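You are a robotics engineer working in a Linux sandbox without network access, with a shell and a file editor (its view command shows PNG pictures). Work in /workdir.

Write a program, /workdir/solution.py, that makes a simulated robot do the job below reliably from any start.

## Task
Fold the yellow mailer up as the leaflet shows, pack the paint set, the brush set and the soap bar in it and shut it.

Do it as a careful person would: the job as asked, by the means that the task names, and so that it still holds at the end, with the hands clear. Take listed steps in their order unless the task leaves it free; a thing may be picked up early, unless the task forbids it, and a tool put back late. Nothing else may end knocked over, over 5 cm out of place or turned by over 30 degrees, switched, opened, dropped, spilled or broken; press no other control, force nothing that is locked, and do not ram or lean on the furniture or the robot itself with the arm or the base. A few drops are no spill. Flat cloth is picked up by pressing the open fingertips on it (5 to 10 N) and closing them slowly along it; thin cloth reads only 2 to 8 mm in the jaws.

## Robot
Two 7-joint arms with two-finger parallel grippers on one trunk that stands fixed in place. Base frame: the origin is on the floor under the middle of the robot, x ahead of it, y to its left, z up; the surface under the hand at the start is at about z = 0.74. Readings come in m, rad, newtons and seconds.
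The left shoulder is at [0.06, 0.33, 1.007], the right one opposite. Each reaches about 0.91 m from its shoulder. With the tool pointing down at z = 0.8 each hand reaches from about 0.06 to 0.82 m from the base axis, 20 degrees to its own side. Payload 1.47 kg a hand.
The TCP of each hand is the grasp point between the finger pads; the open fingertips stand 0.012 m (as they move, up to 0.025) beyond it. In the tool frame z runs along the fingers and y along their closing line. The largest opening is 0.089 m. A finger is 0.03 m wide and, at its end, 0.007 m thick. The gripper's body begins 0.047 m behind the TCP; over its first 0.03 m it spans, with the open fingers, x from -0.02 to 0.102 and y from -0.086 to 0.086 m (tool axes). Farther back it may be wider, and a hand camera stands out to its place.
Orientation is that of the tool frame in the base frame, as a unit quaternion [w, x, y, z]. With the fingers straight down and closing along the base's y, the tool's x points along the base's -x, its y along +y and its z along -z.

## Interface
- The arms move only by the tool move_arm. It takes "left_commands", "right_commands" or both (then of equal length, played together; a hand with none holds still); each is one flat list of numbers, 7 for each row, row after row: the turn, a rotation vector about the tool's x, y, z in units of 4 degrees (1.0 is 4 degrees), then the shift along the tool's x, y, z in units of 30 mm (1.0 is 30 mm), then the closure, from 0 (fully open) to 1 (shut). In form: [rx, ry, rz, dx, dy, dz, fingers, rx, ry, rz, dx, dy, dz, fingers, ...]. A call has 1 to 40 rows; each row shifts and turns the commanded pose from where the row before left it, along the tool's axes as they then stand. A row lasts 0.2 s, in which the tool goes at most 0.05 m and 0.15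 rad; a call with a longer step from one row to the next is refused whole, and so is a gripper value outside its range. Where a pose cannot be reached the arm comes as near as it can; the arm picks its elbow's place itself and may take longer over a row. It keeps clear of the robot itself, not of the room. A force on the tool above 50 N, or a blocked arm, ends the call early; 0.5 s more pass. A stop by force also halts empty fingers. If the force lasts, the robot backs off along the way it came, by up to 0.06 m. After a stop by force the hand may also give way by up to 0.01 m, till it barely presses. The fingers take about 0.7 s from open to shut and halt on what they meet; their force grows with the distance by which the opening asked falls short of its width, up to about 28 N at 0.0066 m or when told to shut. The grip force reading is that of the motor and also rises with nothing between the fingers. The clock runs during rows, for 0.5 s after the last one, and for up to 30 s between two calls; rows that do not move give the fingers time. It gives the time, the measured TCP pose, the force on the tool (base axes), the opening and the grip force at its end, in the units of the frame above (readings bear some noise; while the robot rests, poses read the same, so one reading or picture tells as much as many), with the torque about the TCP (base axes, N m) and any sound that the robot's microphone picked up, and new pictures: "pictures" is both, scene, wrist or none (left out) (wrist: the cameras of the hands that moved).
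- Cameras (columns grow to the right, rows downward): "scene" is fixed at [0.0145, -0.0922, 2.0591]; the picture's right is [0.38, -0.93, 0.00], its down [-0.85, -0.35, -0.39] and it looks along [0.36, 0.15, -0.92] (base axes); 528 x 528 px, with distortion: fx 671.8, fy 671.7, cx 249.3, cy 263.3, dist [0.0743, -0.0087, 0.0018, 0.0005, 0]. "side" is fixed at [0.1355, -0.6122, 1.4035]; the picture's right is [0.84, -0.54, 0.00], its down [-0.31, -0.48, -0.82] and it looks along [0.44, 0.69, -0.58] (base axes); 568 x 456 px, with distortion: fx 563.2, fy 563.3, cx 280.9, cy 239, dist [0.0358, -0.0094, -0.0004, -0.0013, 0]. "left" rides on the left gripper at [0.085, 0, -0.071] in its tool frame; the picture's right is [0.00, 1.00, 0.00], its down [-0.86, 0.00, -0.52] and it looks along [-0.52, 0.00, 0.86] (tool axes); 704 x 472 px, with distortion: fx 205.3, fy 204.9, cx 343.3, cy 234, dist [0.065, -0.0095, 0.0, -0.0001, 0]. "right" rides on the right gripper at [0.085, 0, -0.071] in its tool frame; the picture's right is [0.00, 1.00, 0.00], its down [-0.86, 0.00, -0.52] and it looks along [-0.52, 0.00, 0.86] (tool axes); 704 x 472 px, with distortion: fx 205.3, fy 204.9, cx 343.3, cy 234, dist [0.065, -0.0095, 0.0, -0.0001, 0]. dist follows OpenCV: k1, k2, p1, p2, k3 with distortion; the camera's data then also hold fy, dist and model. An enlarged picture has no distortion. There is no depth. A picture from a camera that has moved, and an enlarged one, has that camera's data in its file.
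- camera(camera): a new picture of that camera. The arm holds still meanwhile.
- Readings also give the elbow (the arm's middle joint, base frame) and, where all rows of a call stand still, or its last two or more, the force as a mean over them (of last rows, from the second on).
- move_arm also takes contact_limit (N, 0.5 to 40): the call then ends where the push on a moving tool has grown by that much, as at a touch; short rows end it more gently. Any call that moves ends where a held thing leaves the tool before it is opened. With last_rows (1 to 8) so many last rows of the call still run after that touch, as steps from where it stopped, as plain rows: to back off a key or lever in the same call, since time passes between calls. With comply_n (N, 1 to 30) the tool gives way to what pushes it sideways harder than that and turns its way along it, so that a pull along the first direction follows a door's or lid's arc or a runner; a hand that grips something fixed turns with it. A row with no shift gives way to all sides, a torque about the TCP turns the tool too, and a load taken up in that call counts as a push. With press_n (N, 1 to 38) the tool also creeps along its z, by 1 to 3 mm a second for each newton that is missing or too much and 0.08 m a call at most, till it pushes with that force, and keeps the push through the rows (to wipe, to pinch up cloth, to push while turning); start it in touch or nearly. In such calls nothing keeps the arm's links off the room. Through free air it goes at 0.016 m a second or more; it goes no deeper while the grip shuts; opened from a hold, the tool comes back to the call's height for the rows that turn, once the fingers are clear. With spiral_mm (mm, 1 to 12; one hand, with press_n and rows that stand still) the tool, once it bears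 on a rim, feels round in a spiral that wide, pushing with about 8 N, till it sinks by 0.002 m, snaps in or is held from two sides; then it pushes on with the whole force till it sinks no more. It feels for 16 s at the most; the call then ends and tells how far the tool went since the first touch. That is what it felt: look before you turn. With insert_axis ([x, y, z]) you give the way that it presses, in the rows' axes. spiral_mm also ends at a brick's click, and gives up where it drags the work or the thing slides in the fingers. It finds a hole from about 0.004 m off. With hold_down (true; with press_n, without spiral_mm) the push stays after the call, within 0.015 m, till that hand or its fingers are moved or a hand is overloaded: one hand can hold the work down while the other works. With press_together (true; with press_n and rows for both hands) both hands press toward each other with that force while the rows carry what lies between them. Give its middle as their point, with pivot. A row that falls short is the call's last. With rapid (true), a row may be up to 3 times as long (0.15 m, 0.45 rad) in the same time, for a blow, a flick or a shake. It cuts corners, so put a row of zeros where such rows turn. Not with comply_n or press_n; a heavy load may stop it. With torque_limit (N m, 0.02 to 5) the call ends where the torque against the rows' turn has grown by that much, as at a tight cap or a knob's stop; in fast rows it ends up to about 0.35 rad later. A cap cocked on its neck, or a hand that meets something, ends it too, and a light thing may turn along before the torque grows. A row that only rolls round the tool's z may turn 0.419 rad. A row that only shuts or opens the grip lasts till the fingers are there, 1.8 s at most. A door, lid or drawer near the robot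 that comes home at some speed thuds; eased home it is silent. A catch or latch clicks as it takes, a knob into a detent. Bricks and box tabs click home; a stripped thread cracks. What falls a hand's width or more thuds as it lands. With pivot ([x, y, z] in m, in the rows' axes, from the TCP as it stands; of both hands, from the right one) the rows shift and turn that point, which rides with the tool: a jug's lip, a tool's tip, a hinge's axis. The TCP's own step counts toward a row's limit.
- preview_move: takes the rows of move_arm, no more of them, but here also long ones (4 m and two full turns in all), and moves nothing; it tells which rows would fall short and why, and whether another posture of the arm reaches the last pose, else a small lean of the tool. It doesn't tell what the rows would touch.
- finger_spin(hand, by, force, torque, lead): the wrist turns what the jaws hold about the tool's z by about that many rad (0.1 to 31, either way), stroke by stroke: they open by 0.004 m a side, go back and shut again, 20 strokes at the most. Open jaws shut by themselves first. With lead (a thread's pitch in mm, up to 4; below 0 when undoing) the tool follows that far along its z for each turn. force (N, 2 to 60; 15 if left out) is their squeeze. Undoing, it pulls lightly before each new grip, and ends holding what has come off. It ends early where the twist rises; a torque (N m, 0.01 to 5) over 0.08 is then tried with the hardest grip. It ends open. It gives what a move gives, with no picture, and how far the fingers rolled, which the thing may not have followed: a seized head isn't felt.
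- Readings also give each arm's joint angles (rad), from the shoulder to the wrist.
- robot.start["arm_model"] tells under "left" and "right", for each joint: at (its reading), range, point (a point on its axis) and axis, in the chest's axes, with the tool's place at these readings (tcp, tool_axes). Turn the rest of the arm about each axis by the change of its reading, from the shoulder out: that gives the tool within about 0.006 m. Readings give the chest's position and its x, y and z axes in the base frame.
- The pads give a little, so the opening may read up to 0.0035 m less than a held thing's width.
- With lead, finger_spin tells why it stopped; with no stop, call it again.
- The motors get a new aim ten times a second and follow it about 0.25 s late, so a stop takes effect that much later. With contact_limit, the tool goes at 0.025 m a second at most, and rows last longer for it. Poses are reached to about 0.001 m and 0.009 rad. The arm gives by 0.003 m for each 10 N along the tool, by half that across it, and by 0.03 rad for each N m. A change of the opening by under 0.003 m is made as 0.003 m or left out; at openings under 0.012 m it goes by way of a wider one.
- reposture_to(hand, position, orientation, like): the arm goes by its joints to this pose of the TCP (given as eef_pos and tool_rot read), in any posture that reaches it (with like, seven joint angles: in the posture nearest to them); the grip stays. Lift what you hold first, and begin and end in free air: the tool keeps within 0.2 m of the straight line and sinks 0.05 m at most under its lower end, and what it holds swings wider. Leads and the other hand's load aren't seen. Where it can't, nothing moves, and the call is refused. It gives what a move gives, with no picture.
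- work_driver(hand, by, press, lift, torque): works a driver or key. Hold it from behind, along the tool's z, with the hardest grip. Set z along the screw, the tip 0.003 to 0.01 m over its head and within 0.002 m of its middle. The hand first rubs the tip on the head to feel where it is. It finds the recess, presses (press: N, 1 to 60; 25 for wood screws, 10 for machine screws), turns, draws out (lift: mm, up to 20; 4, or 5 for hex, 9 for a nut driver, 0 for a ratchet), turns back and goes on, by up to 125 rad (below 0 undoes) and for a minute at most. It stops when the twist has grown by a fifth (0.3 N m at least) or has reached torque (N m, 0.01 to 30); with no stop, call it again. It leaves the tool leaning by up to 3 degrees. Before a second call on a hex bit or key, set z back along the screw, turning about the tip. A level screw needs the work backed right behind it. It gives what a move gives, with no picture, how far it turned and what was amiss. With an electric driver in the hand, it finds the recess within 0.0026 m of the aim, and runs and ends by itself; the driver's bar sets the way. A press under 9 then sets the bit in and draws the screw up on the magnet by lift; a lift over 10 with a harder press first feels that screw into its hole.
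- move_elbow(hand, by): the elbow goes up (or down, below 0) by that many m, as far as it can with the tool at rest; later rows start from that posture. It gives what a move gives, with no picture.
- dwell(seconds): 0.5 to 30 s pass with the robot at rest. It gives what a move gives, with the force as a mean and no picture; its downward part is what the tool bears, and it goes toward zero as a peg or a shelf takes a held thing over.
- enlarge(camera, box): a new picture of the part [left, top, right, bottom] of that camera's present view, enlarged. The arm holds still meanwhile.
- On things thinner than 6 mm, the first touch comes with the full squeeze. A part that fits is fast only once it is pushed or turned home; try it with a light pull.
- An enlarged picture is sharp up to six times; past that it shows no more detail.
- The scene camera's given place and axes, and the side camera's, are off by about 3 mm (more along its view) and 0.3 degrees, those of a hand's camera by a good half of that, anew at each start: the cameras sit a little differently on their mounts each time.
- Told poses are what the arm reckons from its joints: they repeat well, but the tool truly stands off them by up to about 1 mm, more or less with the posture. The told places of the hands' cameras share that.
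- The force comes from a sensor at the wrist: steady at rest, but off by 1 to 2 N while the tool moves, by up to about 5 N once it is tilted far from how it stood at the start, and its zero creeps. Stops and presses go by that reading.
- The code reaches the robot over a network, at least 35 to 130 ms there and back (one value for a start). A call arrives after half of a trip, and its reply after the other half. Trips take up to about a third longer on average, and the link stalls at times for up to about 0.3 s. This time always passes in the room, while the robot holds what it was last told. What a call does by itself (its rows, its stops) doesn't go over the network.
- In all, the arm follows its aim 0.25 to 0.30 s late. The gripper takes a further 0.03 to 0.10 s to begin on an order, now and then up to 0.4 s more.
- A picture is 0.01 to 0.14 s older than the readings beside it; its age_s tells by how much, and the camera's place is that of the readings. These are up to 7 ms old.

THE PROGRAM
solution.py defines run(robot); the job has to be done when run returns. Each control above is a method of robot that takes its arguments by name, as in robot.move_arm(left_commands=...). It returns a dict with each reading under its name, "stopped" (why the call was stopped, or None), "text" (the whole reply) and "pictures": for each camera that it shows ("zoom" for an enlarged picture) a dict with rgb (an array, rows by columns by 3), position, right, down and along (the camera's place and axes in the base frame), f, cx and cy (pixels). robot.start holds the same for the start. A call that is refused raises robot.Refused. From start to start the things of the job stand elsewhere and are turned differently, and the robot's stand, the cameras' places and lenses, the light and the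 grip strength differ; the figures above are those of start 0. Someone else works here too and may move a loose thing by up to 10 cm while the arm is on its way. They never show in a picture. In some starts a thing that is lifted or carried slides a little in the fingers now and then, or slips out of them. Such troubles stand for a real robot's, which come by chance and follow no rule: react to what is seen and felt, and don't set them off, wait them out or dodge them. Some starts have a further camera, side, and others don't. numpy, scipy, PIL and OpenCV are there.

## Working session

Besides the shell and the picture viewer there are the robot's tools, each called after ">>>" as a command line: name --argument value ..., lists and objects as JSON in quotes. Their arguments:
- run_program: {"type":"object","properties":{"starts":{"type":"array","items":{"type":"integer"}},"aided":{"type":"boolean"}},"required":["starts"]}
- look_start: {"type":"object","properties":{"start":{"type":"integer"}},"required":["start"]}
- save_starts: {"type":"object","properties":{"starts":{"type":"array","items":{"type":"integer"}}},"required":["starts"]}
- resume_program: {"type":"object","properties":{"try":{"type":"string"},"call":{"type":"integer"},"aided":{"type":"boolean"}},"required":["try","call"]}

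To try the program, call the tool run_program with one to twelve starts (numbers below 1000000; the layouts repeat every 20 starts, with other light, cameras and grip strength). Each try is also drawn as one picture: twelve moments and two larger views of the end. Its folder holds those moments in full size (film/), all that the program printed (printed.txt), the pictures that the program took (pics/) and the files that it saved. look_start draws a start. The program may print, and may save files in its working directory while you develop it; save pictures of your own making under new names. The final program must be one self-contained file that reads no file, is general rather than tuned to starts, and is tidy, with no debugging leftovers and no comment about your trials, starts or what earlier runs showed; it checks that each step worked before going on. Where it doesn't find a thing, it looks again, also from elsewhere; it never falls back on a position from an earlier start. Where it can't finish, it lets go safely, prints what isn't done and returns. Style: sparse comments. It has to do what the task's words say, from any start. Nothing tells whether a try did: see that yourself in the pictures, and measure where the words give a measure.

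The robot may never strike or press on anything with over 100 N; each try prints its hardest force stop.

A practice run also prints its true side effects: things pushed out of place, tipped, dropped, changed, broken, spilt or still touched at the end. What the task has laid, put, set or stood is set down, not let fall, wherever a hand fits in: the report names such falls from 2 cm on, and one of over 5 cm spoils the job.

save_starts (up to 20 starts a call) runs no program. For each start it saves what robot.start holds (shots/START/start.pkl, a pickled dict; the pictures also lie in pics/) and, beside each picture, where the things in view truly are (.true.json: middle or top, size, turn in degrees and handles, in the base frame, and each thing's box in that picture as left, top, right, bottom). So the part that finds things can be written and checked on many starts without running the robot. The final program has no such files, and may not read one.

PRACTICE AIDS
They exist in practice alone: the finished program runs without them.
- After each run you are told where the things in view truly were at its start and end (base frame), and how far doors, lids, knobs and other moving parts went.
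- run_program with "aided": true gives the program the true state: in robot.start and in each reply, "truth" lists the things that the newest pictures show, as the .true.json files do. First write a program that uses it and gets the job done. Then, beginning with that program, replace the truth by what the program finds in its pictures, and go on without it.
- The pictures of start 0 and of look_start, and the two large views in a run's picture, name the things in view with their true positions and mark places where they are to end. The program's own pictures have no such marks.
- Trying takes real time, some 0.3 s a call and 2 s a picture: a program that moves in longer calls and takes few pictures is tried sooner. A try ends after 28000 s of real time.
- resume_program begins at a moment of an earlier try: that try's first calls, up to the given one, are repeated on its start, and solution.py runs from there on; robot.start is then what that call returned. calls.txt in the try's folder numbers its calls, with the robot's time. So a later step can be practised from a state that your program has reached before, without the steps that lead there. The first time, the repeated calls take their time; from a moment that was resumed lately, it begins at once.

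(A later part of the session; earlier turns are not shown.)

```bash
cd /workdir && cat src/core.py src/fold.py
```

```text
import re
from contextlib import suppress

import cv2
import numpy as np
from scipy.spatial import cKDTree
from scipy.spatial.transform import Rotation

# Lengths are in mm and angles in degrees; the origin lies on the table top, under the base frame's z axis.
TABLE = np.array([0.0, 0.0, 0.74])
OPEN = 88.7
CARD = 2.6
HIGH = 265
X, Y, Z = np.eye(3)
DOWN = np.diag([-1.0, 1.0, -1.0])
SIDE = {"left": 1, "right": -1}
SHOULDER = {hand: np.array([60.0, 330 * k, 267]) for hand, k in SIDE.items()}
REST = [0.1, -0.3, -0.5, 2.3, 0.4, 1.4, 1.1]
OTHER = {"left": "right", "right": "left"}


class Trouble(Exception):
    pass


class OutOfReach(Trouble):
    pass


def vec(*a):
    return np.array(a, float)


def unit(v):
    return v / np.linalg.norm(v)


def sin(a):
    return np.sin(np.radians(a))


def cos(a):
    return np.cos(np.radians(a))


def bearing(v):
    return np.degrees(np.arctan2(v[1], v[0]))


def wrap(a, period=360):
    return (a + period / 2) % period - period / 2


def turn(axis, angle):
    return Rotation.from_rotvec(unit(axis) * np.radians(angle)).as_matrix()


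def steps(a, b, size):
    return np.linspace(a, b, max(1, int(np.ceil(abs(b - a) / size))) + 1)[1:]


def aim(along, camera):
    """Tool axes with the fingers pointing along one direction and the camera toward another."""
    z = unit(along)
    x = unit(camera - z * (camera @ z))
    return np.column_stack([x, np.cross(z, x), z])


def swing(along):
    axis = np.cross(-Z, along)
    size = np.linalg.norm(axis)
    return turn(axis, np.degrees(np.arctan2(size, -along[2]))) if size > 1e-9 else np.eye(3)


def finger_reach(gap):
    return np.sqrt(55 ** 2 - (max(gap, 0) / 2 - 8.9) ** 2) - 30


class Pose:
    """A frame; for a hand, the point between its fingertips and the opening."""

    def __init__(self, p, R=np.eye(3), gap=None):
        self.p, self.R, self.gap = np.array(p, float), R, gap

    def __matmul__(self, other):
        if isinstance(other, Pose):
            return Pose(self.p + self.R @ other.p, self.R @ other.R, other.gap)
        return np.asarray(other, float) @ self.R.T + self.p

    def inverse(self):
        return Pose(-self.R.T @ self.p, self.R.T)

    def moved(self, by):
        return Pose(self.p + by, self.R, self.gap)

    def back(self, by):
        return self.moved(-by * self.R[:, 2])

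    def opened(self, gap):
        return Pose(self.p, self.R, gap)

    def tcp(self):
        return self.p - self.R[:, 2] * finger_reach(self.gap)

    @property
    def heading(self):
        return bearing(self.R[:, 0])


def about(point, axis, angle):
    R = turn(axis, angle)
    return Pose(point - R @ point, R)


def flat(x, y, heading):
    return Pose([x, y, 0], turn(Z, heading))


def between(a, b, part):
    return flat(*(a.p + (b.p - a.p) * part)[:2], a.heading + wrap(b.heading - a.heading) * part)


def apart(a, b):
    """How far two places differ, a degree counting as 2 mm."""
    return np.linalg.norm((a.p - b.p)[:2]) + 2 * abs(wrap(a.heading - b.heading))


def resting(hand):
    out = SIDE[hand] * Y
    return Pose(vec(400, 0, HIGH) + out * 370, aim(-Z - out * 0.7, out), OPEN)


def need(condition, otherwise):
    if not condition:
        raise Trouble(otherwise)


class Arms:
    def __init__(self, robot):
        self.robot = robot
        self.last = dict(robot.start)
        self.aimed = {h: self.pose(h) for h in SIDE}
        self.holding = set()
        self.clicks = 0

    def pose(self, hand):
        w, x, y, z = self.last[hand + "_tool_rot"]
        R = Rotation.from_quat([x, y, z, w]).as_matrix()
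        gap = min(self.gap(hand), OPEN)
        return Pose((self.last[hand + "_eef_pos"] - TABLE) * 1e3 + R[:, 2] * finger_reach(gap), R, gap)

    def gap(self, hand):
        return self.last[hand + "_finger_gap"] * 1e3

    def force(self, hand):
        return np.array(self.last[hand + "_ft_force"])

    def call(self, name, **arguments):
        reply = getattr(self.robot, name)(**arguments)
        self.last.update(reply)
        self.clicks += sum(line.count("click") for line in reply["text"].splitlines() if line.startswith("heard"))
        return reply

    def go(self, speed=200, spin=40, rest=0, options=None, **paths):
        """Runs the hands through lists of poses together; returns why it was stopped, if it was."""
        paths = {h: p if isinstance(p, list) else [p] for h, p in paths.items()}
        trail = {h: [self.aimed[h]] for h in paths}
        for i in range(max(map(len, paths.values()))):
            legs, count = {}, 1
            for h, path in paths.items():
                a, b = trail[h][-1], path[min(i, len(path) - 1)]
                b = b.opened(a.gap) if b.gap is None else b
                legs[h] = a, b, Rotation.from_matrix(a.R.T @ b.R).as_rotvec()
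                angle = np.linalg.norm(legs[h][2])
                way = np.linalg.norm(b.tcp() - a.tcp())
                count = max(count, int(np.ceil(max(way / speed, np.degrees(angle) / spin) * 5 - 1e-6)))
            for h, (a, b, rv) in legs.items():
                for t in np.arange(1, count + 1) / count:
                    R = a.R @ Rotation.from_rotvec(rv * t).as_matrix()
                    trail[h].append(Pose(a.p + (b.p - a.p) * t, R, a.gap + (b.gap - a.gap) * t))
        for poses in trail.values():
            poses += poses[-1:] * rest
        done, total = 0, len(poses) - 1
        while done < total:
            part = {h: [self.aimed[h]] + t[done + 1:done + 41] for h, t in trail.items()}
            rows = {h + "_commands": [x for a, b in zip(t, t[1:]) for x in self.row(a, b)] for h, t in part.items()}
            reply = self.call("move_arm", **rows, **(options or {}))
            stopped = reply["stopped"]
            for h, t in part.items():
                self.aimed[h] = t[-1]
            self.log(paths, stopped)
            for h, t in part.items():
                if not stopped and h + " hand out of reach" in reply["text"] and self.strayed(h):
                    self.aimed[h] = self.pose(h).opened(t[-1].gap)
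                    raise OutOfReach(f"the {h} hand fell short")
            if not stopped:
                done += 40
                continue
            for h in part:
                self.aimed[h] = self.pose(h)
            lost = re.search(r"row (\d+) \((\w+) hand\): the held thing left", stopped)
            if not lost and options and "contact_limit" in options and "passed its limit" not in stopped:
                return stopped
            if not lost or lost[2] in self.holding:
                raise Trouble(stopped)
            # Resting fingers that come off the card also count as a lost hold.
            done += int(lost[1]) - 1
            for h, t in trail.items():
                t[done] = self.aimed[h]
        return None

    def strayed(self, hand, by=4):
        aimed, pose = self.aimed[hand], self.pose(hand)
        angle = np.degrees(Rotation.from_matrix(aimed.R.T @ pose.R).magnitude())
        return max(np.linalg.norm(aimed.tcp() - pose.tcp()), 2 * angle) > by + np.linalg.norm(self.force(hand)) / 2

    def log(self, hands, stopped):
        pass

    @staticmethod
    def row(a, b):
        rv = np.degrees(Rotation.from_matrix(a.R.T @ b.R).as_rotvec()) / 4
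        shift = a.R.T @ (b.tcp() - a.tcp()) / 30
        return [float(x) for x in (*rv, *shift, np.clip(1 - b.gap / OPEN, 0, 1))]

    @staticmethod
    def roll_of(hand, pose, wrist=0.0):
        """The roll about the fingers, counted so that the last joint is near the given angle."""
        roll = bearing(-(swing(pose.R[:, 2]).T @ pose.R)[:, 0])
        middle = bearing(pose.back(270).p - SHOULDER[hand]) + (178 + np.degrees(wrist)) * SIDE[hand]
        return middle + wrap(roll - middle)

    def route(self, hand, goal, height):
        """Poses up to a safe height, over to above the goal and down to it."""
        a = self.aimed[hand]
        goal = goal.opened(a.gap) if goal.gap is None else goal
        p, q = (vec(*t.p[:2], max(t.p[2], height)) for t in (a, goal))
        r0, r1 = self.roll_of(hand, a, self.last[hand + "_joint angles"][6]), self.roll_of(hand, goal)
        path = [Pose(p, a.R, a.gap)]
        for t in steps(0, 1, 1 / (1 + abs(r1 - r0) // 45)):
            R = swing(unit(a.R[:, 2] * (1 - t) + goal.R[:, 2] * t)) @ turn(Z, r0 + (r1 - r0) * t) @ DOWN
            path.append(Pose(p + (q - p) * t, R, a.gap + (goal.gap - a.gap) * t))
        return path + [goal]

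    def travel(self, hand, goal, height=HIGH):
        if self.strayed(hand, 3):
            self.aimed[hand] = self.pose(hand).opened(self.aimed[hand].gap)
        try:
            self.go(speed=240, spin=42, **{hand: self.route(hand, goal, height)})
        except OutOfReach:
            self.unwind(hand)
            self.go(speed=240, spin=42, **{hand: self.route(hand, goal, HIGH)})

    def unwind(self, hand):
        """Brings the arm to its resting posture by its joints."""
        pose = self.aimed[hand]
        if abs(pose.p[1]) < 300:
            with suppress(OutOfReach):
                self.go(**{hand: pose.moved(Z * max(0, HIGH + 60 - pose.p[2]))})
        self.reposture(hand, resting(hand), REST)

    def reposture(self, hand, goal, like):
        goal = goal.opened(self.aimed[hand].gap)
        x, y, z, w = Rotation.from_matrix(goal.R).as_quat().tolist()
        self.call("reposture_to", hand=hand, position=(goal.tcp() / 1e3 + TABLE).tolist(), orientation=[w, x, y, z], like=like)
        self.aimed[hand] = goal

    def dwell(self, seconds):
        self.call("dwell", seconds=seconds)


FRONT = vec(-61.5, 0, CARD / 2)
BACK = vec(61.5, 0, CARD / 2)


def front_grip(angle, v, height=33, lean=0, gap=0, side=-1):
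    """A hand astride the front wall, in the mailer's frame."""
    up = -X * cos(angle) + Z * sin(angle)
    return Pose(FRONT + up * height + Y * v, aim(-up * cos(lean) - side * Y * sin(lean), side * Y), gap)


def drag_hold(twist):
    return Pose([25, 40, CARD], turn(Z, twist) @ aim(-Z - X * 0.2, X), 70)


def scoop(angle, push):
    """The right hand's lower finger under the rim of the front wall, which overhangs the table."""
    R, gap = front_grip(65, 0).R, 80 - angle * 0.8
    rim = FRONT + 63 * (Z * sin(angle) - X * cos(angle)) - Y * 45
    return Pose(rim + R[:, 2] * 24 + (X * sin(65) + Z * cos(65)) * (gap / 2 + push), R, gap)


def hung(angle):
    """The front crease is lifted and the tuck flap stays on the table."""
    return about(FRONT, Y, angle).moved(Z * 362.5 * sin(angle))


def back_grip(angle, gap=0):
    """The left hand astride the back wall's corner, over the ear, in the mailer's frame."""
    up = X * cos(angle) + Z * sin(angle)
    return Pose(BACK + up * 57 + Y * 77, aim(-Y * cos(14) - up * sin(14), up), gap)


def pitched(angle):
    return about(vec(-61.5, 0, 0), -Y, angle)


def leading(R, toward):
    """How far the corner of the shut fingertips stands out in a direction."""
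    return np.abs(toward @ R[:, :2]) @ [16, 7]


def ear_push(side, end, angle, wall=80):
    """Shut fingertips against an ear's outer face; end is -1 at the front wall and 1 at the back wall."""
    up = end * X * cos(wall) + Z * sin(wall)
    inward = -end * X * sin(wall) + Z * cos(wall)
    along = side * Y * cos(angle) + inward * sin(angle)
    outer = side * Y * sin(angle) - inward * cos(angle)
    R = aim(-Z - side * Y * 0.8 + X * max(end, 0) * min(angle + 20, 120) / 300, side * Y)
    touch = vec(end * 61.5, side * 90.3, CARD / 2) + up * 17 + along * 45
    return Pose(touch + outer * (leading(R, outer) + CARD / 2), R, 0)


def floor_hold(side):
    return Pose([-7, 37 * side, CARD], aim(-Z - side * Y * 0.17, side * Y), 30)


def side_jaws(side, inner, lean, gap):
    """Jaws across a side wall; inner is the inner finger's tip, as (outward, up) from the floor's crease."""
    out = side * Y
    across = out * cos(lean) - Z * sin(lean)
    tip = vec(-6, 93 * side, CARD / 2) + out * inner[0] + Z * inner[1]
    return Pose(tip + across * gap / 2, aim(-out * sin(lean) - Z * cos(lean), -X), gap)


def side_raise(side, angle):
    lean = np.interp(angle, [20, 90], [50, 45])
    return side_jaws(side, (113 * cos(angle) + 7 * sin(angle), 113 * sin(angle) - 7 * cos(angle)), lean, 0)


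def side_roll(side, angle):
    lean = np.interp(angle, [60, 90, 120, 150, 175], [45, 30, 15, 5, 0])
    off = CARD / 2 + 7 * max(0, cos(angle + lean))
    inner = (-7 * sin(angle / 2) - 46 * sin(angle) + off * cos(angle), 63 + 7 * cos(angle / 2) + 46 * cos(angle) + off * sin(angle))
    outer = np.interp(angle, [60, 90, 150, 175], [10, 6, 5, 1.5])
    return side_jaws(side, inner, lean, max(0, outer - inner[0]) / cos(lean))


def ear_press(side, part):
    return Pose([5 - 5 * part, 95 * side, 68 - 16 * part], aim(-Z, side * Y), 58 - 30 * part)


def side_pinch(side, gap, lean, height=8):
    """The outer finger lies against the outer wall and the inner one bears on the inner wall's foot."""
    return side_jaws(side, (min(2 - gap - 40 * sin(lean), -3.3 - gap / 2), height + gap * sin(lean)), lean, gap)


LID = vec(61.5, 0, 63 + CARD / 2)


def lid_frame(angle):
    """x runs from the lid's hinge to its front, z out of its outer face; the angle is 0 upright and 90 shut."""
    along = Z * cos(angle) - X * sin(angle)
    return Pose(LID, np.column_stack([along, -Y, np.cross(along, -Y)]))


def wing_grip(side, fold, lid, gap=0):
    frame = lid_frame(lid)
    along, outer = frame.R[:, 0], frame.R[:, 2]
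    out = side * Y * cos(fold) - outer * sin(fold)
    return Pose(LID + side * Y * 82.7 + along * 85 + out * 28, aim(-along * cos(11) - out * sin(11), -out), gap)


def tuck_frame(lid, fold):
    return Pose(lid_frame(lid) @ vec(119.5, 0, 0), lid_frame(lid + fold).R)


def tuck_grip(lid, fold, gap=0):
    return tuck_frame(lid, fold) @ Pose([32, -60, 0], aim(Y, -X), gap)


def tuck_jaws(lid, fold):
    """One fingertip on the lid and the other on the tuck flap."""
    back = lid_frame(lid) @ vec(86, -48, CARD / 2)
    front = tuck_frame(lid, fold) @ vec(38, -48, CARD / 2)
    return Pose((back + front) / 2, aim(np.cross(back - front, -Y), -Y), np.linalg.norm(back - front))


def tuck_reach(lid):
    """The same jaws on their way down, the front fingertip over the tuck flap."""
    tip = lambda a: tuck_frame(a, 55) @ vec(38, 0, 0)
    return tuck_jaws(55, 55).moved(tip(lid) - tip(55))


def lid_push(lid):
    across = turn(Y, np.interp(lid, [68, 85], [-30, -8])) @ X
    return Pose(lid_frame(lid) @ vec(86, -48, CARD / 2) - across * 33, aim(np.cross(across, -Y), -Y), 66)


def rim_hold(side):
    return Pose([0, 104 * side, 62], aim(-Z - side * Y * 0.33, side * Y), OPEN)
```

```bash
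cd /workdir && cat src/job.py
```

```text
class Worker(Arms):
    """Moves and looks, with poses given in the mailer's frame."""

    def __init__(self, robot):
        super().__init__(robot)
        self.sight = Sight()
        self.box, self.folds, self.loose, self.views = None, {}, {}, []

    def shoot(self, names=CAMERAS):
        return [self.sight.view(name, self.call("camera", camera=name)["pictures"][name]) for name in names]

    def expect(self, folds, spread=12):
        self.folds.update(folds)
        self.loose.update(dict.fromkeys(folds, spread))

    def look(self):
        self.views = self.shoot()
        found = self.sight.follow(self.views, self.box, self.folds, self.loose)
        need(found, "the mailer isn't seen as it should be")
        (self.box, self.folds), self.loose = found, {}

    def move(self, hand, path, **how):
        path = path if isinstance(path, list) else [path]
        return self.go(**{hand: [self.box @ p for p in path]}, **how)

    def approach(self, hand, pose, by=25, height=HIGH, speed=60):
        self.travel(hand, (self.box @ pose).back(by), height)
        self.move(hand, pose, speed=speed)

    def hover(self, hand, pose, height=HIGH):
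        """Goes to a pose near the loose mailer and makes sure that it still stands there."""
        for _ in range(4):
            before = self.box
            self.travel(hand, before @ pose, height)
            self.look()
            if apart(before, self.box) < 15:
                return self.move(hand, pose)
        raise Trouble("the mailer keeps moving")

    def pinch(self, hand, pose, what):
        self.move(hand, pose.opened(0), rest=4)
        need(1.5 < self.gap(hand) < 5, f"the {what} isn't in the {hand} hand")
        self.holding.add(hand)

    def leave(self, hand, by=60, gap=None):
        self.holding.discard(hand)
        if gap is not None:
            self.go(**{hand: self.aimed[hand].opened(gap)}, rest=1)
        self.go(**{hand: self.aimed[hand].back(by)}, speed=120)

    def park(self, hand):
        self.travel(hand, resting(hand))
        if np.abs(np.subtract(self.last[hand + "_joint angles"], REST)).max() > 0.5:
            self.unwind(hand)

    def press(self, hand, force):
        for _ in range(4):
            missing = force - self.force(hand)[2]
            if missing > 3:
                self.go(**{hand: self.aimed[hand].moved(-Z * missing / 2.8)}, speed=20, rest=1)


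class Packer(Worker):
    """Finds the table and the things to pack, and carries them."""

    def survey(self):
        first = [self.sight.view(name, self.robot.start["pictures"][name]) for name in CAMERAS]
        found = self.sight.follow(first, None, {}, {})
        self.box = found[0] if found else None
        for hand in SIDE:
            self.park(hand)
        self.look()
        self.sight.correct(first, self.sight.drift)
        views = self.views + first
        self.edge = self.sight.front_edge(views)
        need(self.edge, "the table's edge isn't seen")
        self.ground = grid((550, 0), (450, 750), 5)
        bare = np.any([view.above(view.table, self.ground) for view in views], 0) & (self.ground[..., 0] > self.edge)
        self.bare = cv2.medianBlur(bare.astype(np.uint8), 5)
        self.brink = flat(self.edge + 82, 0, 0)
        self.bench = flat(np.clip(520, self.edge + 95, self.edge + 300), 0, 0)
        self.midway = flat(min(self.bench.p[0], self.edge + 135), 0, 0)
        self.items = {name: self.sight.item(views, name) for name in ITEMS}
        for name in ITEMS:
            self.items[name] = self.items[name] or self.seek(name)

    def seek(self, name):
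        spot = self.sight.item(self.shoot(), name)
        for x, y in ((420, 400), (420, -400), (600, 300), (600, -300)):
            if spot is None:
                hand = "left" if y > 0 else "right"
                self.travel(hand, Pose([x, y, HIGH], aim(-Z, X), OPEN))
                spot = self.sight.item(self.shoot(["scene", hand]), name)
                self.park(hand)
        need(spot, f"the {name} isn't seen")
        return spot

    def patch(self, *shapes):
        """The cells of the table's map that lie within the hulls of some sets of points."""
        cells = np.zeros_like(self.bare)
        for points in shapes:
            corners = np.rint((points - self.ground[0, 0])[:, 1::-1] / 5).astype(np.int32)
            cv2.fillConvexPoly(cells, cv2.convexHull(corners), 1)
        return cells > 0

    def footprint(self, name, margin):
        half = vec(*ITEMS[name][:2], 0) / 2 + margin
        return self.patch(self.items[name] @ (half * [(1, 1, 0), (1, -1, 0), (-1, -1, 0), (-1, 1, 0)]))

    def work_area(self, dragging):
        shapes = [[(place.p[0] + u, v, 0) for place in (self.midway, self.bench) for u in (-130, 190) for v in (-335, 335)]]
        if dragging:
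            places = [between(self.box, self.brink, t) for t in np.linspace(0, 1, 8)] + [self.midway]
            shapes += [place @ (self.sight.mailer.points * 1.05) for place in places]
        return self.patch(*map(np.array, shapes))

    def item_grip(self, name):
        """The hand for an item, the item's frame with x toward the camera, the grip in it and a sideways lean."""
        spot, (_, width, height) = self.items[name], ITEMS[name]
        hand = "left" if spot.p[1] > 0 else "right"
        choices = []
        for place in (spot, spot @ flat(0, 0, 180)):
            twist = abs(wrap(place.heading - bearing(spot.p - SHOULDER[hand])))
            crowded = (place.p + place.R[:, 0] * 110)[0] > self.edge + 470 and abs(spot.p[1]) < 400
            for pitch in range(-30, 31, 5):
                for roll in range(-8, 9, 4):
                    tip = max(height - 9, 3 + 16 * sin(abs(pitch)) + 45 * sin(abs(roll)))
                    grip, lean = Pose(Z * tip, turn(Y, pitch) @ aim(-Z, X), width + 24), about(Z * tip, X, roll)
                    if np.linalg.norm((place @ lean @ grip).back(271).p - SHOULDER[hand]) < 700:
                        cost = abs(pitch) + 3 * abs(roll) + twist / 100 + 500 * (twist > 160) + 100 * crowded
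                        choices.append((cost, len(choices), place, grip, lean))
        need(choices, f"the {name} is out of reach")
        return hand, *min(choices)[2:]

    def take(self, name):
        """Lifts an item a little; returns the hand and its grip in the item's frame."""
        width = ITEMS[name][1]
        for _ in range(5):
            hand, place, grip, lean = self.item_grip(name)
            self.travel(hand, (place @ lean @ grip).back(70))
            seen = self.sight.item(self.shoot([hand]), name, place.p[:2], (200, 200))
            if seen is None:
                self.park(hand)
                self.items[name] = self.seek(name)
                continue
            self.items[name] = seen
            if np.linalg.norm(seen.p - place.p) > 25 or abs(wrap(seen.heading - place.heading, 180)) > 15:
                continue
            pose = flat(*seen.p[:2], place.heading + wrap(seen.heading - place.heading, 180)) @ lean @ grip
            self.go(**{hand: [pose.back(30), pose]}, speed=70)
            self.go(**{hand: pose.opened(width - 3)}, rest=4)
            self.go(**{hand: self.aimed[hand].moved(Z * 30)}, speed=80, rest=1)
            if self.carries(hand, name):
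                self.holding.add(hand)
                return hand, grip.opened(width - 3)
            self.leave(hand, 60, grip.gap)
        raise Trouble(f"the {name} couldn't be picked up")

    def carries(self, hand, name):
        return abs(self.gap(hand) - ITEMS[name][1]) < 2 and self.last[hand + "_grip_force"] > 4

    def set_down(self, hand, name, pose):
        self.go(**{hand: pose.moved(Z * 10)}, speed=80)
        self.go(**{hand: pose.moved(-Z * 3)}, speed=12, options={"contact_limit": 3})
        need(self.carries(hand, name), f"the {name} has left the hand")
        need(self.pose(hand).p[2] < pose.p[2] + 5, f"the {name} doesn't go all the way down")
        self.leave(hand, 30, ITEMS[name][1] + 6)

    def stow(self, name, area):
        """Sets an item down beside the area where the mailer is folded."""
        length, width, _ = ITEMS[name]
        hand, grip = self.take(name)
        taken = np.any([area] + [self.footprint(other, 25) for other in ITEMS if other != name], 0)
        free = (self.bare | self.footprint(name, 15)) & ~taken
        room = cv2.erode(free.astype(np.uint8), np.ones((length // 5 + 8, width // 5 + 8)), borderValue=0) > 0
        room &= np.abs(np.linalg.norm((self.ground - SHOULDER[hand])[..., :2], axis=2) - 440) < 160
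        room &= self.ground[..., 1] * SIDE[hand] > 0
        need(room.any(), f"there is no room for the {name}")
        spots = self.ground[room]
        spot = flat(*spots[np.linalg.norm(spots - self.bench.p - SIDE[hand] * Y * 410, axis=1).argmin(), :2], 0)
        self.travel(hand, (spot @ grip).moved(Z * 30), 42)
        self.set_down(hand, name, spot @ grip)
        self.items[name] = spot
        self.park(hand)

    def clear(self, dragging):
        area = self.work_area(dragging)
        for name in ITEMS:
            if (area & self.footprint(name, 5)).any() or self.item_grip(name)[2].R[2, 2] > -0.999:
                self.stow(name, area)

    def pack(self, name):
        hand, grip = self.take(name)
        side = SIDE[hand]
        u, v, z, heading = {"soap bar": (-8, -20, 0, 180), "paint set": (0, 18, 0, 180), "brush set": (-14, 0, 18, 90 * side)}[name]
        goal = flat(u, v, heading).moved(Z * (CARD + z)) @ grip
        start = self.box.inverse() @ self.aimed[hand]
        self.move(hand, Pose([start.p[0], side * max(start.p[1] * side, 290), 42], start.R))
        self.travel(hand, self.box @ Pose([-20, 280 * side, 45], aim(-Z, side * Y)), 45)
        self.hover(hand, Pose([-20, 210 * side, 90], goal.R), 90)
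        self.move(hand, [Pose([-20, v, 90], goal.R), Pose([u, v, 80], goal.R)], speed=120)
        self.set_down(hand, name, self.box @ goal)
        if name == "soap bar":
            # Pushed aside, it leaves room for the fingers that bring the paint set.
            self.move(hand, [Pose([u, 22, 36], goal.R, 0), Pose([u, 22, 10], goal.R), Pose([u, -13, 10], goal.R), Pose([u, -5, 10], goal.R)], speed=40)
        self.move(hand, Pose([-30, 0, 150], goal.R))
        self.park(hand)


class Folder(Packer):
    def bring_to_edge(self):
        """Drags the blank till its front wall overhangs; the left hand ends up holding it down."""
        for _ in range(6):
            self.clear(True)
            twist = np.clip(wrap(self.box.heading), -90, 95)
            hold = drag_hold(twist - self.box.heading)
            self.hover("left", hold.moved(Z * 40))
            if any((self.work_area(True) & self.footprint(name, 0)).any() for name in ITEMS):
                continue
            self.move("left", hold.moved(Z * 6), speed=80)
            self.move("left", hold.moved(-Z * 3.5), speed=25, rest=1)
            for _ in range(3):
                off = self.box.p - self.brink.p
                if abs(off[0]) < 12 and abs(off[1]) < 20 and abs(self.box.heading) < 4:
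                    if np.linalg.norm((self.box.inverse() @ self.aimed["left"]).p - hold.p) < 22:
                        return
                    break
                goal = flat(*self.brink.p[:2], self.box.heading - twist)
                grip = self.box.inverse() @ self.aimed["left"]
                self.go(left=[between(self.box, goal, t) @ grip for t in steps(0, 1, 0.2)], speed=60, spin=15, rest=1)
                self.box = goal
                self.look()
                twist = np.clip(self.box.heading, -15, 15)
            self.leave("left", 40)
        raise Trouble("the mailer can't be brought to the table's edge")

    def raise_front(self):
        self.approach("right", scoop(0, -14), 40, 200, 80)
        self.move("right", scoop(0, 2), speed=25)
        self.move("right", [scoop(a, 2 if a <= 30 else 1) for a in steps(0, 65, 5)], speed=40)
        self.move("right", front_grip(65, -45, gap=8), speed=30)
        self.pinch("right", front_grip(65, -45), "front wall")
        self.leave("left", 40)
        self.park("left")
        self.box = self.midway.moved(Z * 1.5) if self.midway.p[0] < 450 else self.brink.moved(Z * 1.5)
        self.move("right", front_grip(65, -45), speed=80)
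        self.move("right", [front_grip(a, -45) for a in steps(65, 136, 7)], speed=80)
        self.dwell(25)
        self.move("right", [front_grip(a, -45) for a in steps(136, 80, 7)], speed=80)
        self.expect({"front": 80}, 3)
        self.look()

    def raise_back(self):
        grip = self.box.inverse() @ self.aimed["right"]
        carry = lambda a: self.box @ hung(a) @ about(FRONT, Y, -0.3 * a) @ grip
        self.go(right=[carry(a) for a in steps(0, 28, 4)], speed=120)
        self.approach("left", hung(28) @ back_grip(0, 50), 100, speed=80)
        self.pinch("left", hung(28) @ back_grip(0), "back wall")
        down = steps(28, 0, 3)
        self.go(right=[carry(a) for a in down], left=[self.box @ hung(a) @ back_grip((28 - a) * 2.8) for a in down], speed=100)
        self.leave("right", 60, 30)
        self.travel("right", self.box @ Pose([-60, -300, 200], aim(-Z, -Y)), 200)
        self.park("right")
        self.move("left", [pitched((a - 78) * 0.15) @ back_grip(a) for a in steps(78, 136, 6)], speed=100)
        self.dwell(25)
        self.move("left", [pitched(max(0, a - 90) * 0.18) @ back_grip(a) for a in steps(136, 88, 6)], speed=100)
        self.leave("left", 100, 40)
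        self.park("left")
        self.expect({"front": 80, "back": 78})
        self.look()

    def take_front(self, hand, angle=84):
        """Takes the mailer by its front wall and slides it to its place."""
        side = SIDE[hand]
        grip = front_grip(angle, 42 * side, lean=12, gap=40, side=side)
        self.hover(hand, grip.back(60))
        self.move(hand, grip, speed=120)
        self.pinch(hand, grip, "front wall")
        self.box = self.bench
        self.move(hand, grip.opened(0), speed=80)

    def fold_ears(self, hand):
        side, holder = SIDE[hand], OTHER[hand]
        self.take_front(holder)
        for end, most in ((1, 157), (-1, 150)):
            self.approach(hand, ear_push(side, end, -20), 60, HIGH if end > 0 else 100, 100)
            self.move(hand, [ear_push(side, end, a) for a in steps(-20, most, 12)], speed=70, rest=10)
            eased = ear_push(side, end, most - 30)
            self.move(hand, [eased, eased.back(70)], speed=100)
        self.park(hand)
        self.leave(holder, 60, 30)
        self.park(holder)
        self.expect({hand + " front ear": 83, hand + " back ear": 83, "front": 80, "back": 73}, 10)
        self.look()

    def crease_side(self, far):
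        """Rolls the mailer onto a side flap, so that the flap stays off the table afterwards."""
        hand, side = OTHER[far], SIDE[far]
        self.take_front(hand, np.clip(self.folds["front"], 84, 88))
        grip = self.box.inverse() @ self.aimed[hand]
        rolls = [about(vec(0, 93 * side, 0), -side * X, a).moved(-side * Y * a * 1.7) @ grip for a in np.linspace(0, 60, 9)]
        self.move(hand, rolls[1:], speed=120, rest=5)
        self.move(hand, rolls[-2::-1], speed=120)
        self.leave(hand, 60, 30)
        self.expect({far + " outer": 27})

    def lock_tabs(self, hand):
        """Swings the inner wall's tabs over their slots; leaning the eased jaws keeps them there while the hand slides down."""
        side = SIDE[hand]
        self.move(hand, [side_roll(side, 155), side_pinch(side, 33, -5)], speed=40)
        self.note("low", hand)
        self.move(hand, [side_pinch(side, *s) for s in ((29, -4), (25, -2), (21, -1), (17, 0), (13, 0), (8, 0), (0, 0))], rest=3)
        self.note("pinched", hand)
        if self.gap(hand) < 14:
            self.move(hand, [side_jaws(side, (-7, height), lean, 14) for height, lean in ((8, -6), (5, -11), (0, -6))], spin=3, rest=1)
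            self.note("swept", hand)

    def roll_side(self, hand):
        side, holder = SIDE[hand], OTHER[hand]
        self.crease_side(hand)
        self.hover(holder, floor_hold(-side).back(80), 100)
        self.move(holder, floor_hold(-side).back(10), speed=80)
        self.move(holder, floor_hold(-side), speed=25)
        self.press(holder, 18)
        first = side_raise(side, 10).moved(side * Y * 30)
        self.go(**{hand: self.aimed[hand].opened(0)})
        self.reposture(hand, self.box @ first.moved(Z * 150 + side * Y * 30), [-1.6, 1.3, 1.2, 2.45, -0.7, 0.7, -2.9])
        self.move(hand, first.moved(Z * 25))
        self.move(hand, [first] + [side_raise(side, a) for a in np.arange(10, 91, 10)], speed=70)
        self.move(hand, [side_roll(side, a) for a in steps(0, 85, 10)], speed=40)
        if self.folds.get(holder + " inner", 0) < 45:
            self.travel(holder, self.box @ ear_press(-side, 0).moved(Z * 5), 90)
            self.move(holder, [ear_press(-side, t) for t in np.linspace(0, 1, 6)], speed=15)
            self.press(holder, 14)
        self.move(hand, [side_roll(side, a) for a in steps(85, 145, 10)], speed=40)
        self.clicks = 0
        for _ in range(3):
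            self.lock_tabs(hand)
            if self.clicks:
                break
        self.move(hand, side_pinch(side, 32, 0, 12).moved(side * Y * 8), speed=30)
        self.leave(hand, 70)
        self.leave(holder, 70)
        self.move(hand, [Pose([-4, 89 * side, z], DOWN, 0) for z in (82, 80, 78, 76, 66)], speed=30)
        self.press(hand, 27)
        self.note("seated", hand)
        self.leave(hand, 50)
        self.park(holder)
        self.park(hand)
        self.expect({f"{hand} {part}": 90 for part in ("outer", "top", "inner", "front ear", "back ear")}, 3)
        self.expect({"front": 89, "back": 89, holder + " front ear": self.folds[holder + " front ear"]}, 5)
        self.look()

    def fold_wings(self):
        self.hover("left", wing_grip(1, 0, 0, 50).back(70))
        self.travel("right", self.box @ wing_grip(-1, 0, 0, 50).back(70))
        both = lambda states: {hand: [self.box @ wing_grip(side, *s) for s in states] for hand, side in SIDE.items()}
        self.go(**both([(0, 0, 50)]), speed=70)
        self.go(**both([(0, 0)]), rest=4)
        need(all(1.5 < self.gap(hand) < 5 for hand in SIDE), "the lid's wings aren't in the hands")
        self.go(**both([(a, 0) for a in steps(0, 94, 8)] + [(94, a) for a in steps(0, 57, 5)]), speed=80)
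        self.dwell(20)
        self.go(**{hand: self.aimed[hand].opened(16) for hand in SIDE}, rest=1)
        self.go(**{hand: self.aimed[hand].back(50) for hand in SIDE}, speed=80)
        for hand in SIDE:
            self.park(hand)
        self.expect({"lid": 32, "left wing": 86, "right wing": 86})
        self.look()

    def shut_lid(self):
        self.hover("right", rim_hold(-1).back(30))
        self.move("right", rim_hold(-1), speed=25)
        self.press("right", 16)
        lid = self.folds["lid"]
        self.approach("left", tuck_grip(lid, 0, 70), 70, speed=100)
        self.pinch("left", tuck_grip(lid, 0), "tuck flap")
        self.move("left", [tuck_grip(lid + (45 - lid) * a / 87, a) for a in steps(0, 87, 8)], speed=80)
        self.dwell(12)
        self.move("left", [tuck_grip(lid + (45 - lid) * (a - 52) / 35, a) for a in steps(87, 52, 8)], speed=80)
        self.leave("left", 60, 30)
        self.travel("left", self.box @ tuck_reach(15))
        self.move("left", [tuck_reach(a) for a in steps(15, 55, 8)], speed=60)
        self.move("left", [tuck_jaws(55, a) for a in steps(55, 113, 8)], speed=40)
        self.note("tuck", "left")
        self.move("left", [tuck_jaws(a, 113) for a in steps(55, 68, 3)], speed=30)
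        self.move("left", [lid_push(a) for a in np.linspace(68, 93, 6)], speed=30, rest=1)
        self.note("shut", "left")
        self.dwell(20)
        for hand in SIDE:
            self.leave(hand, 40)
            self.park(hand)
        self.expect({"lid": 90, "tuck": 89, "left wing": 89, "right wing": 89}, 8)
        self.look()
```

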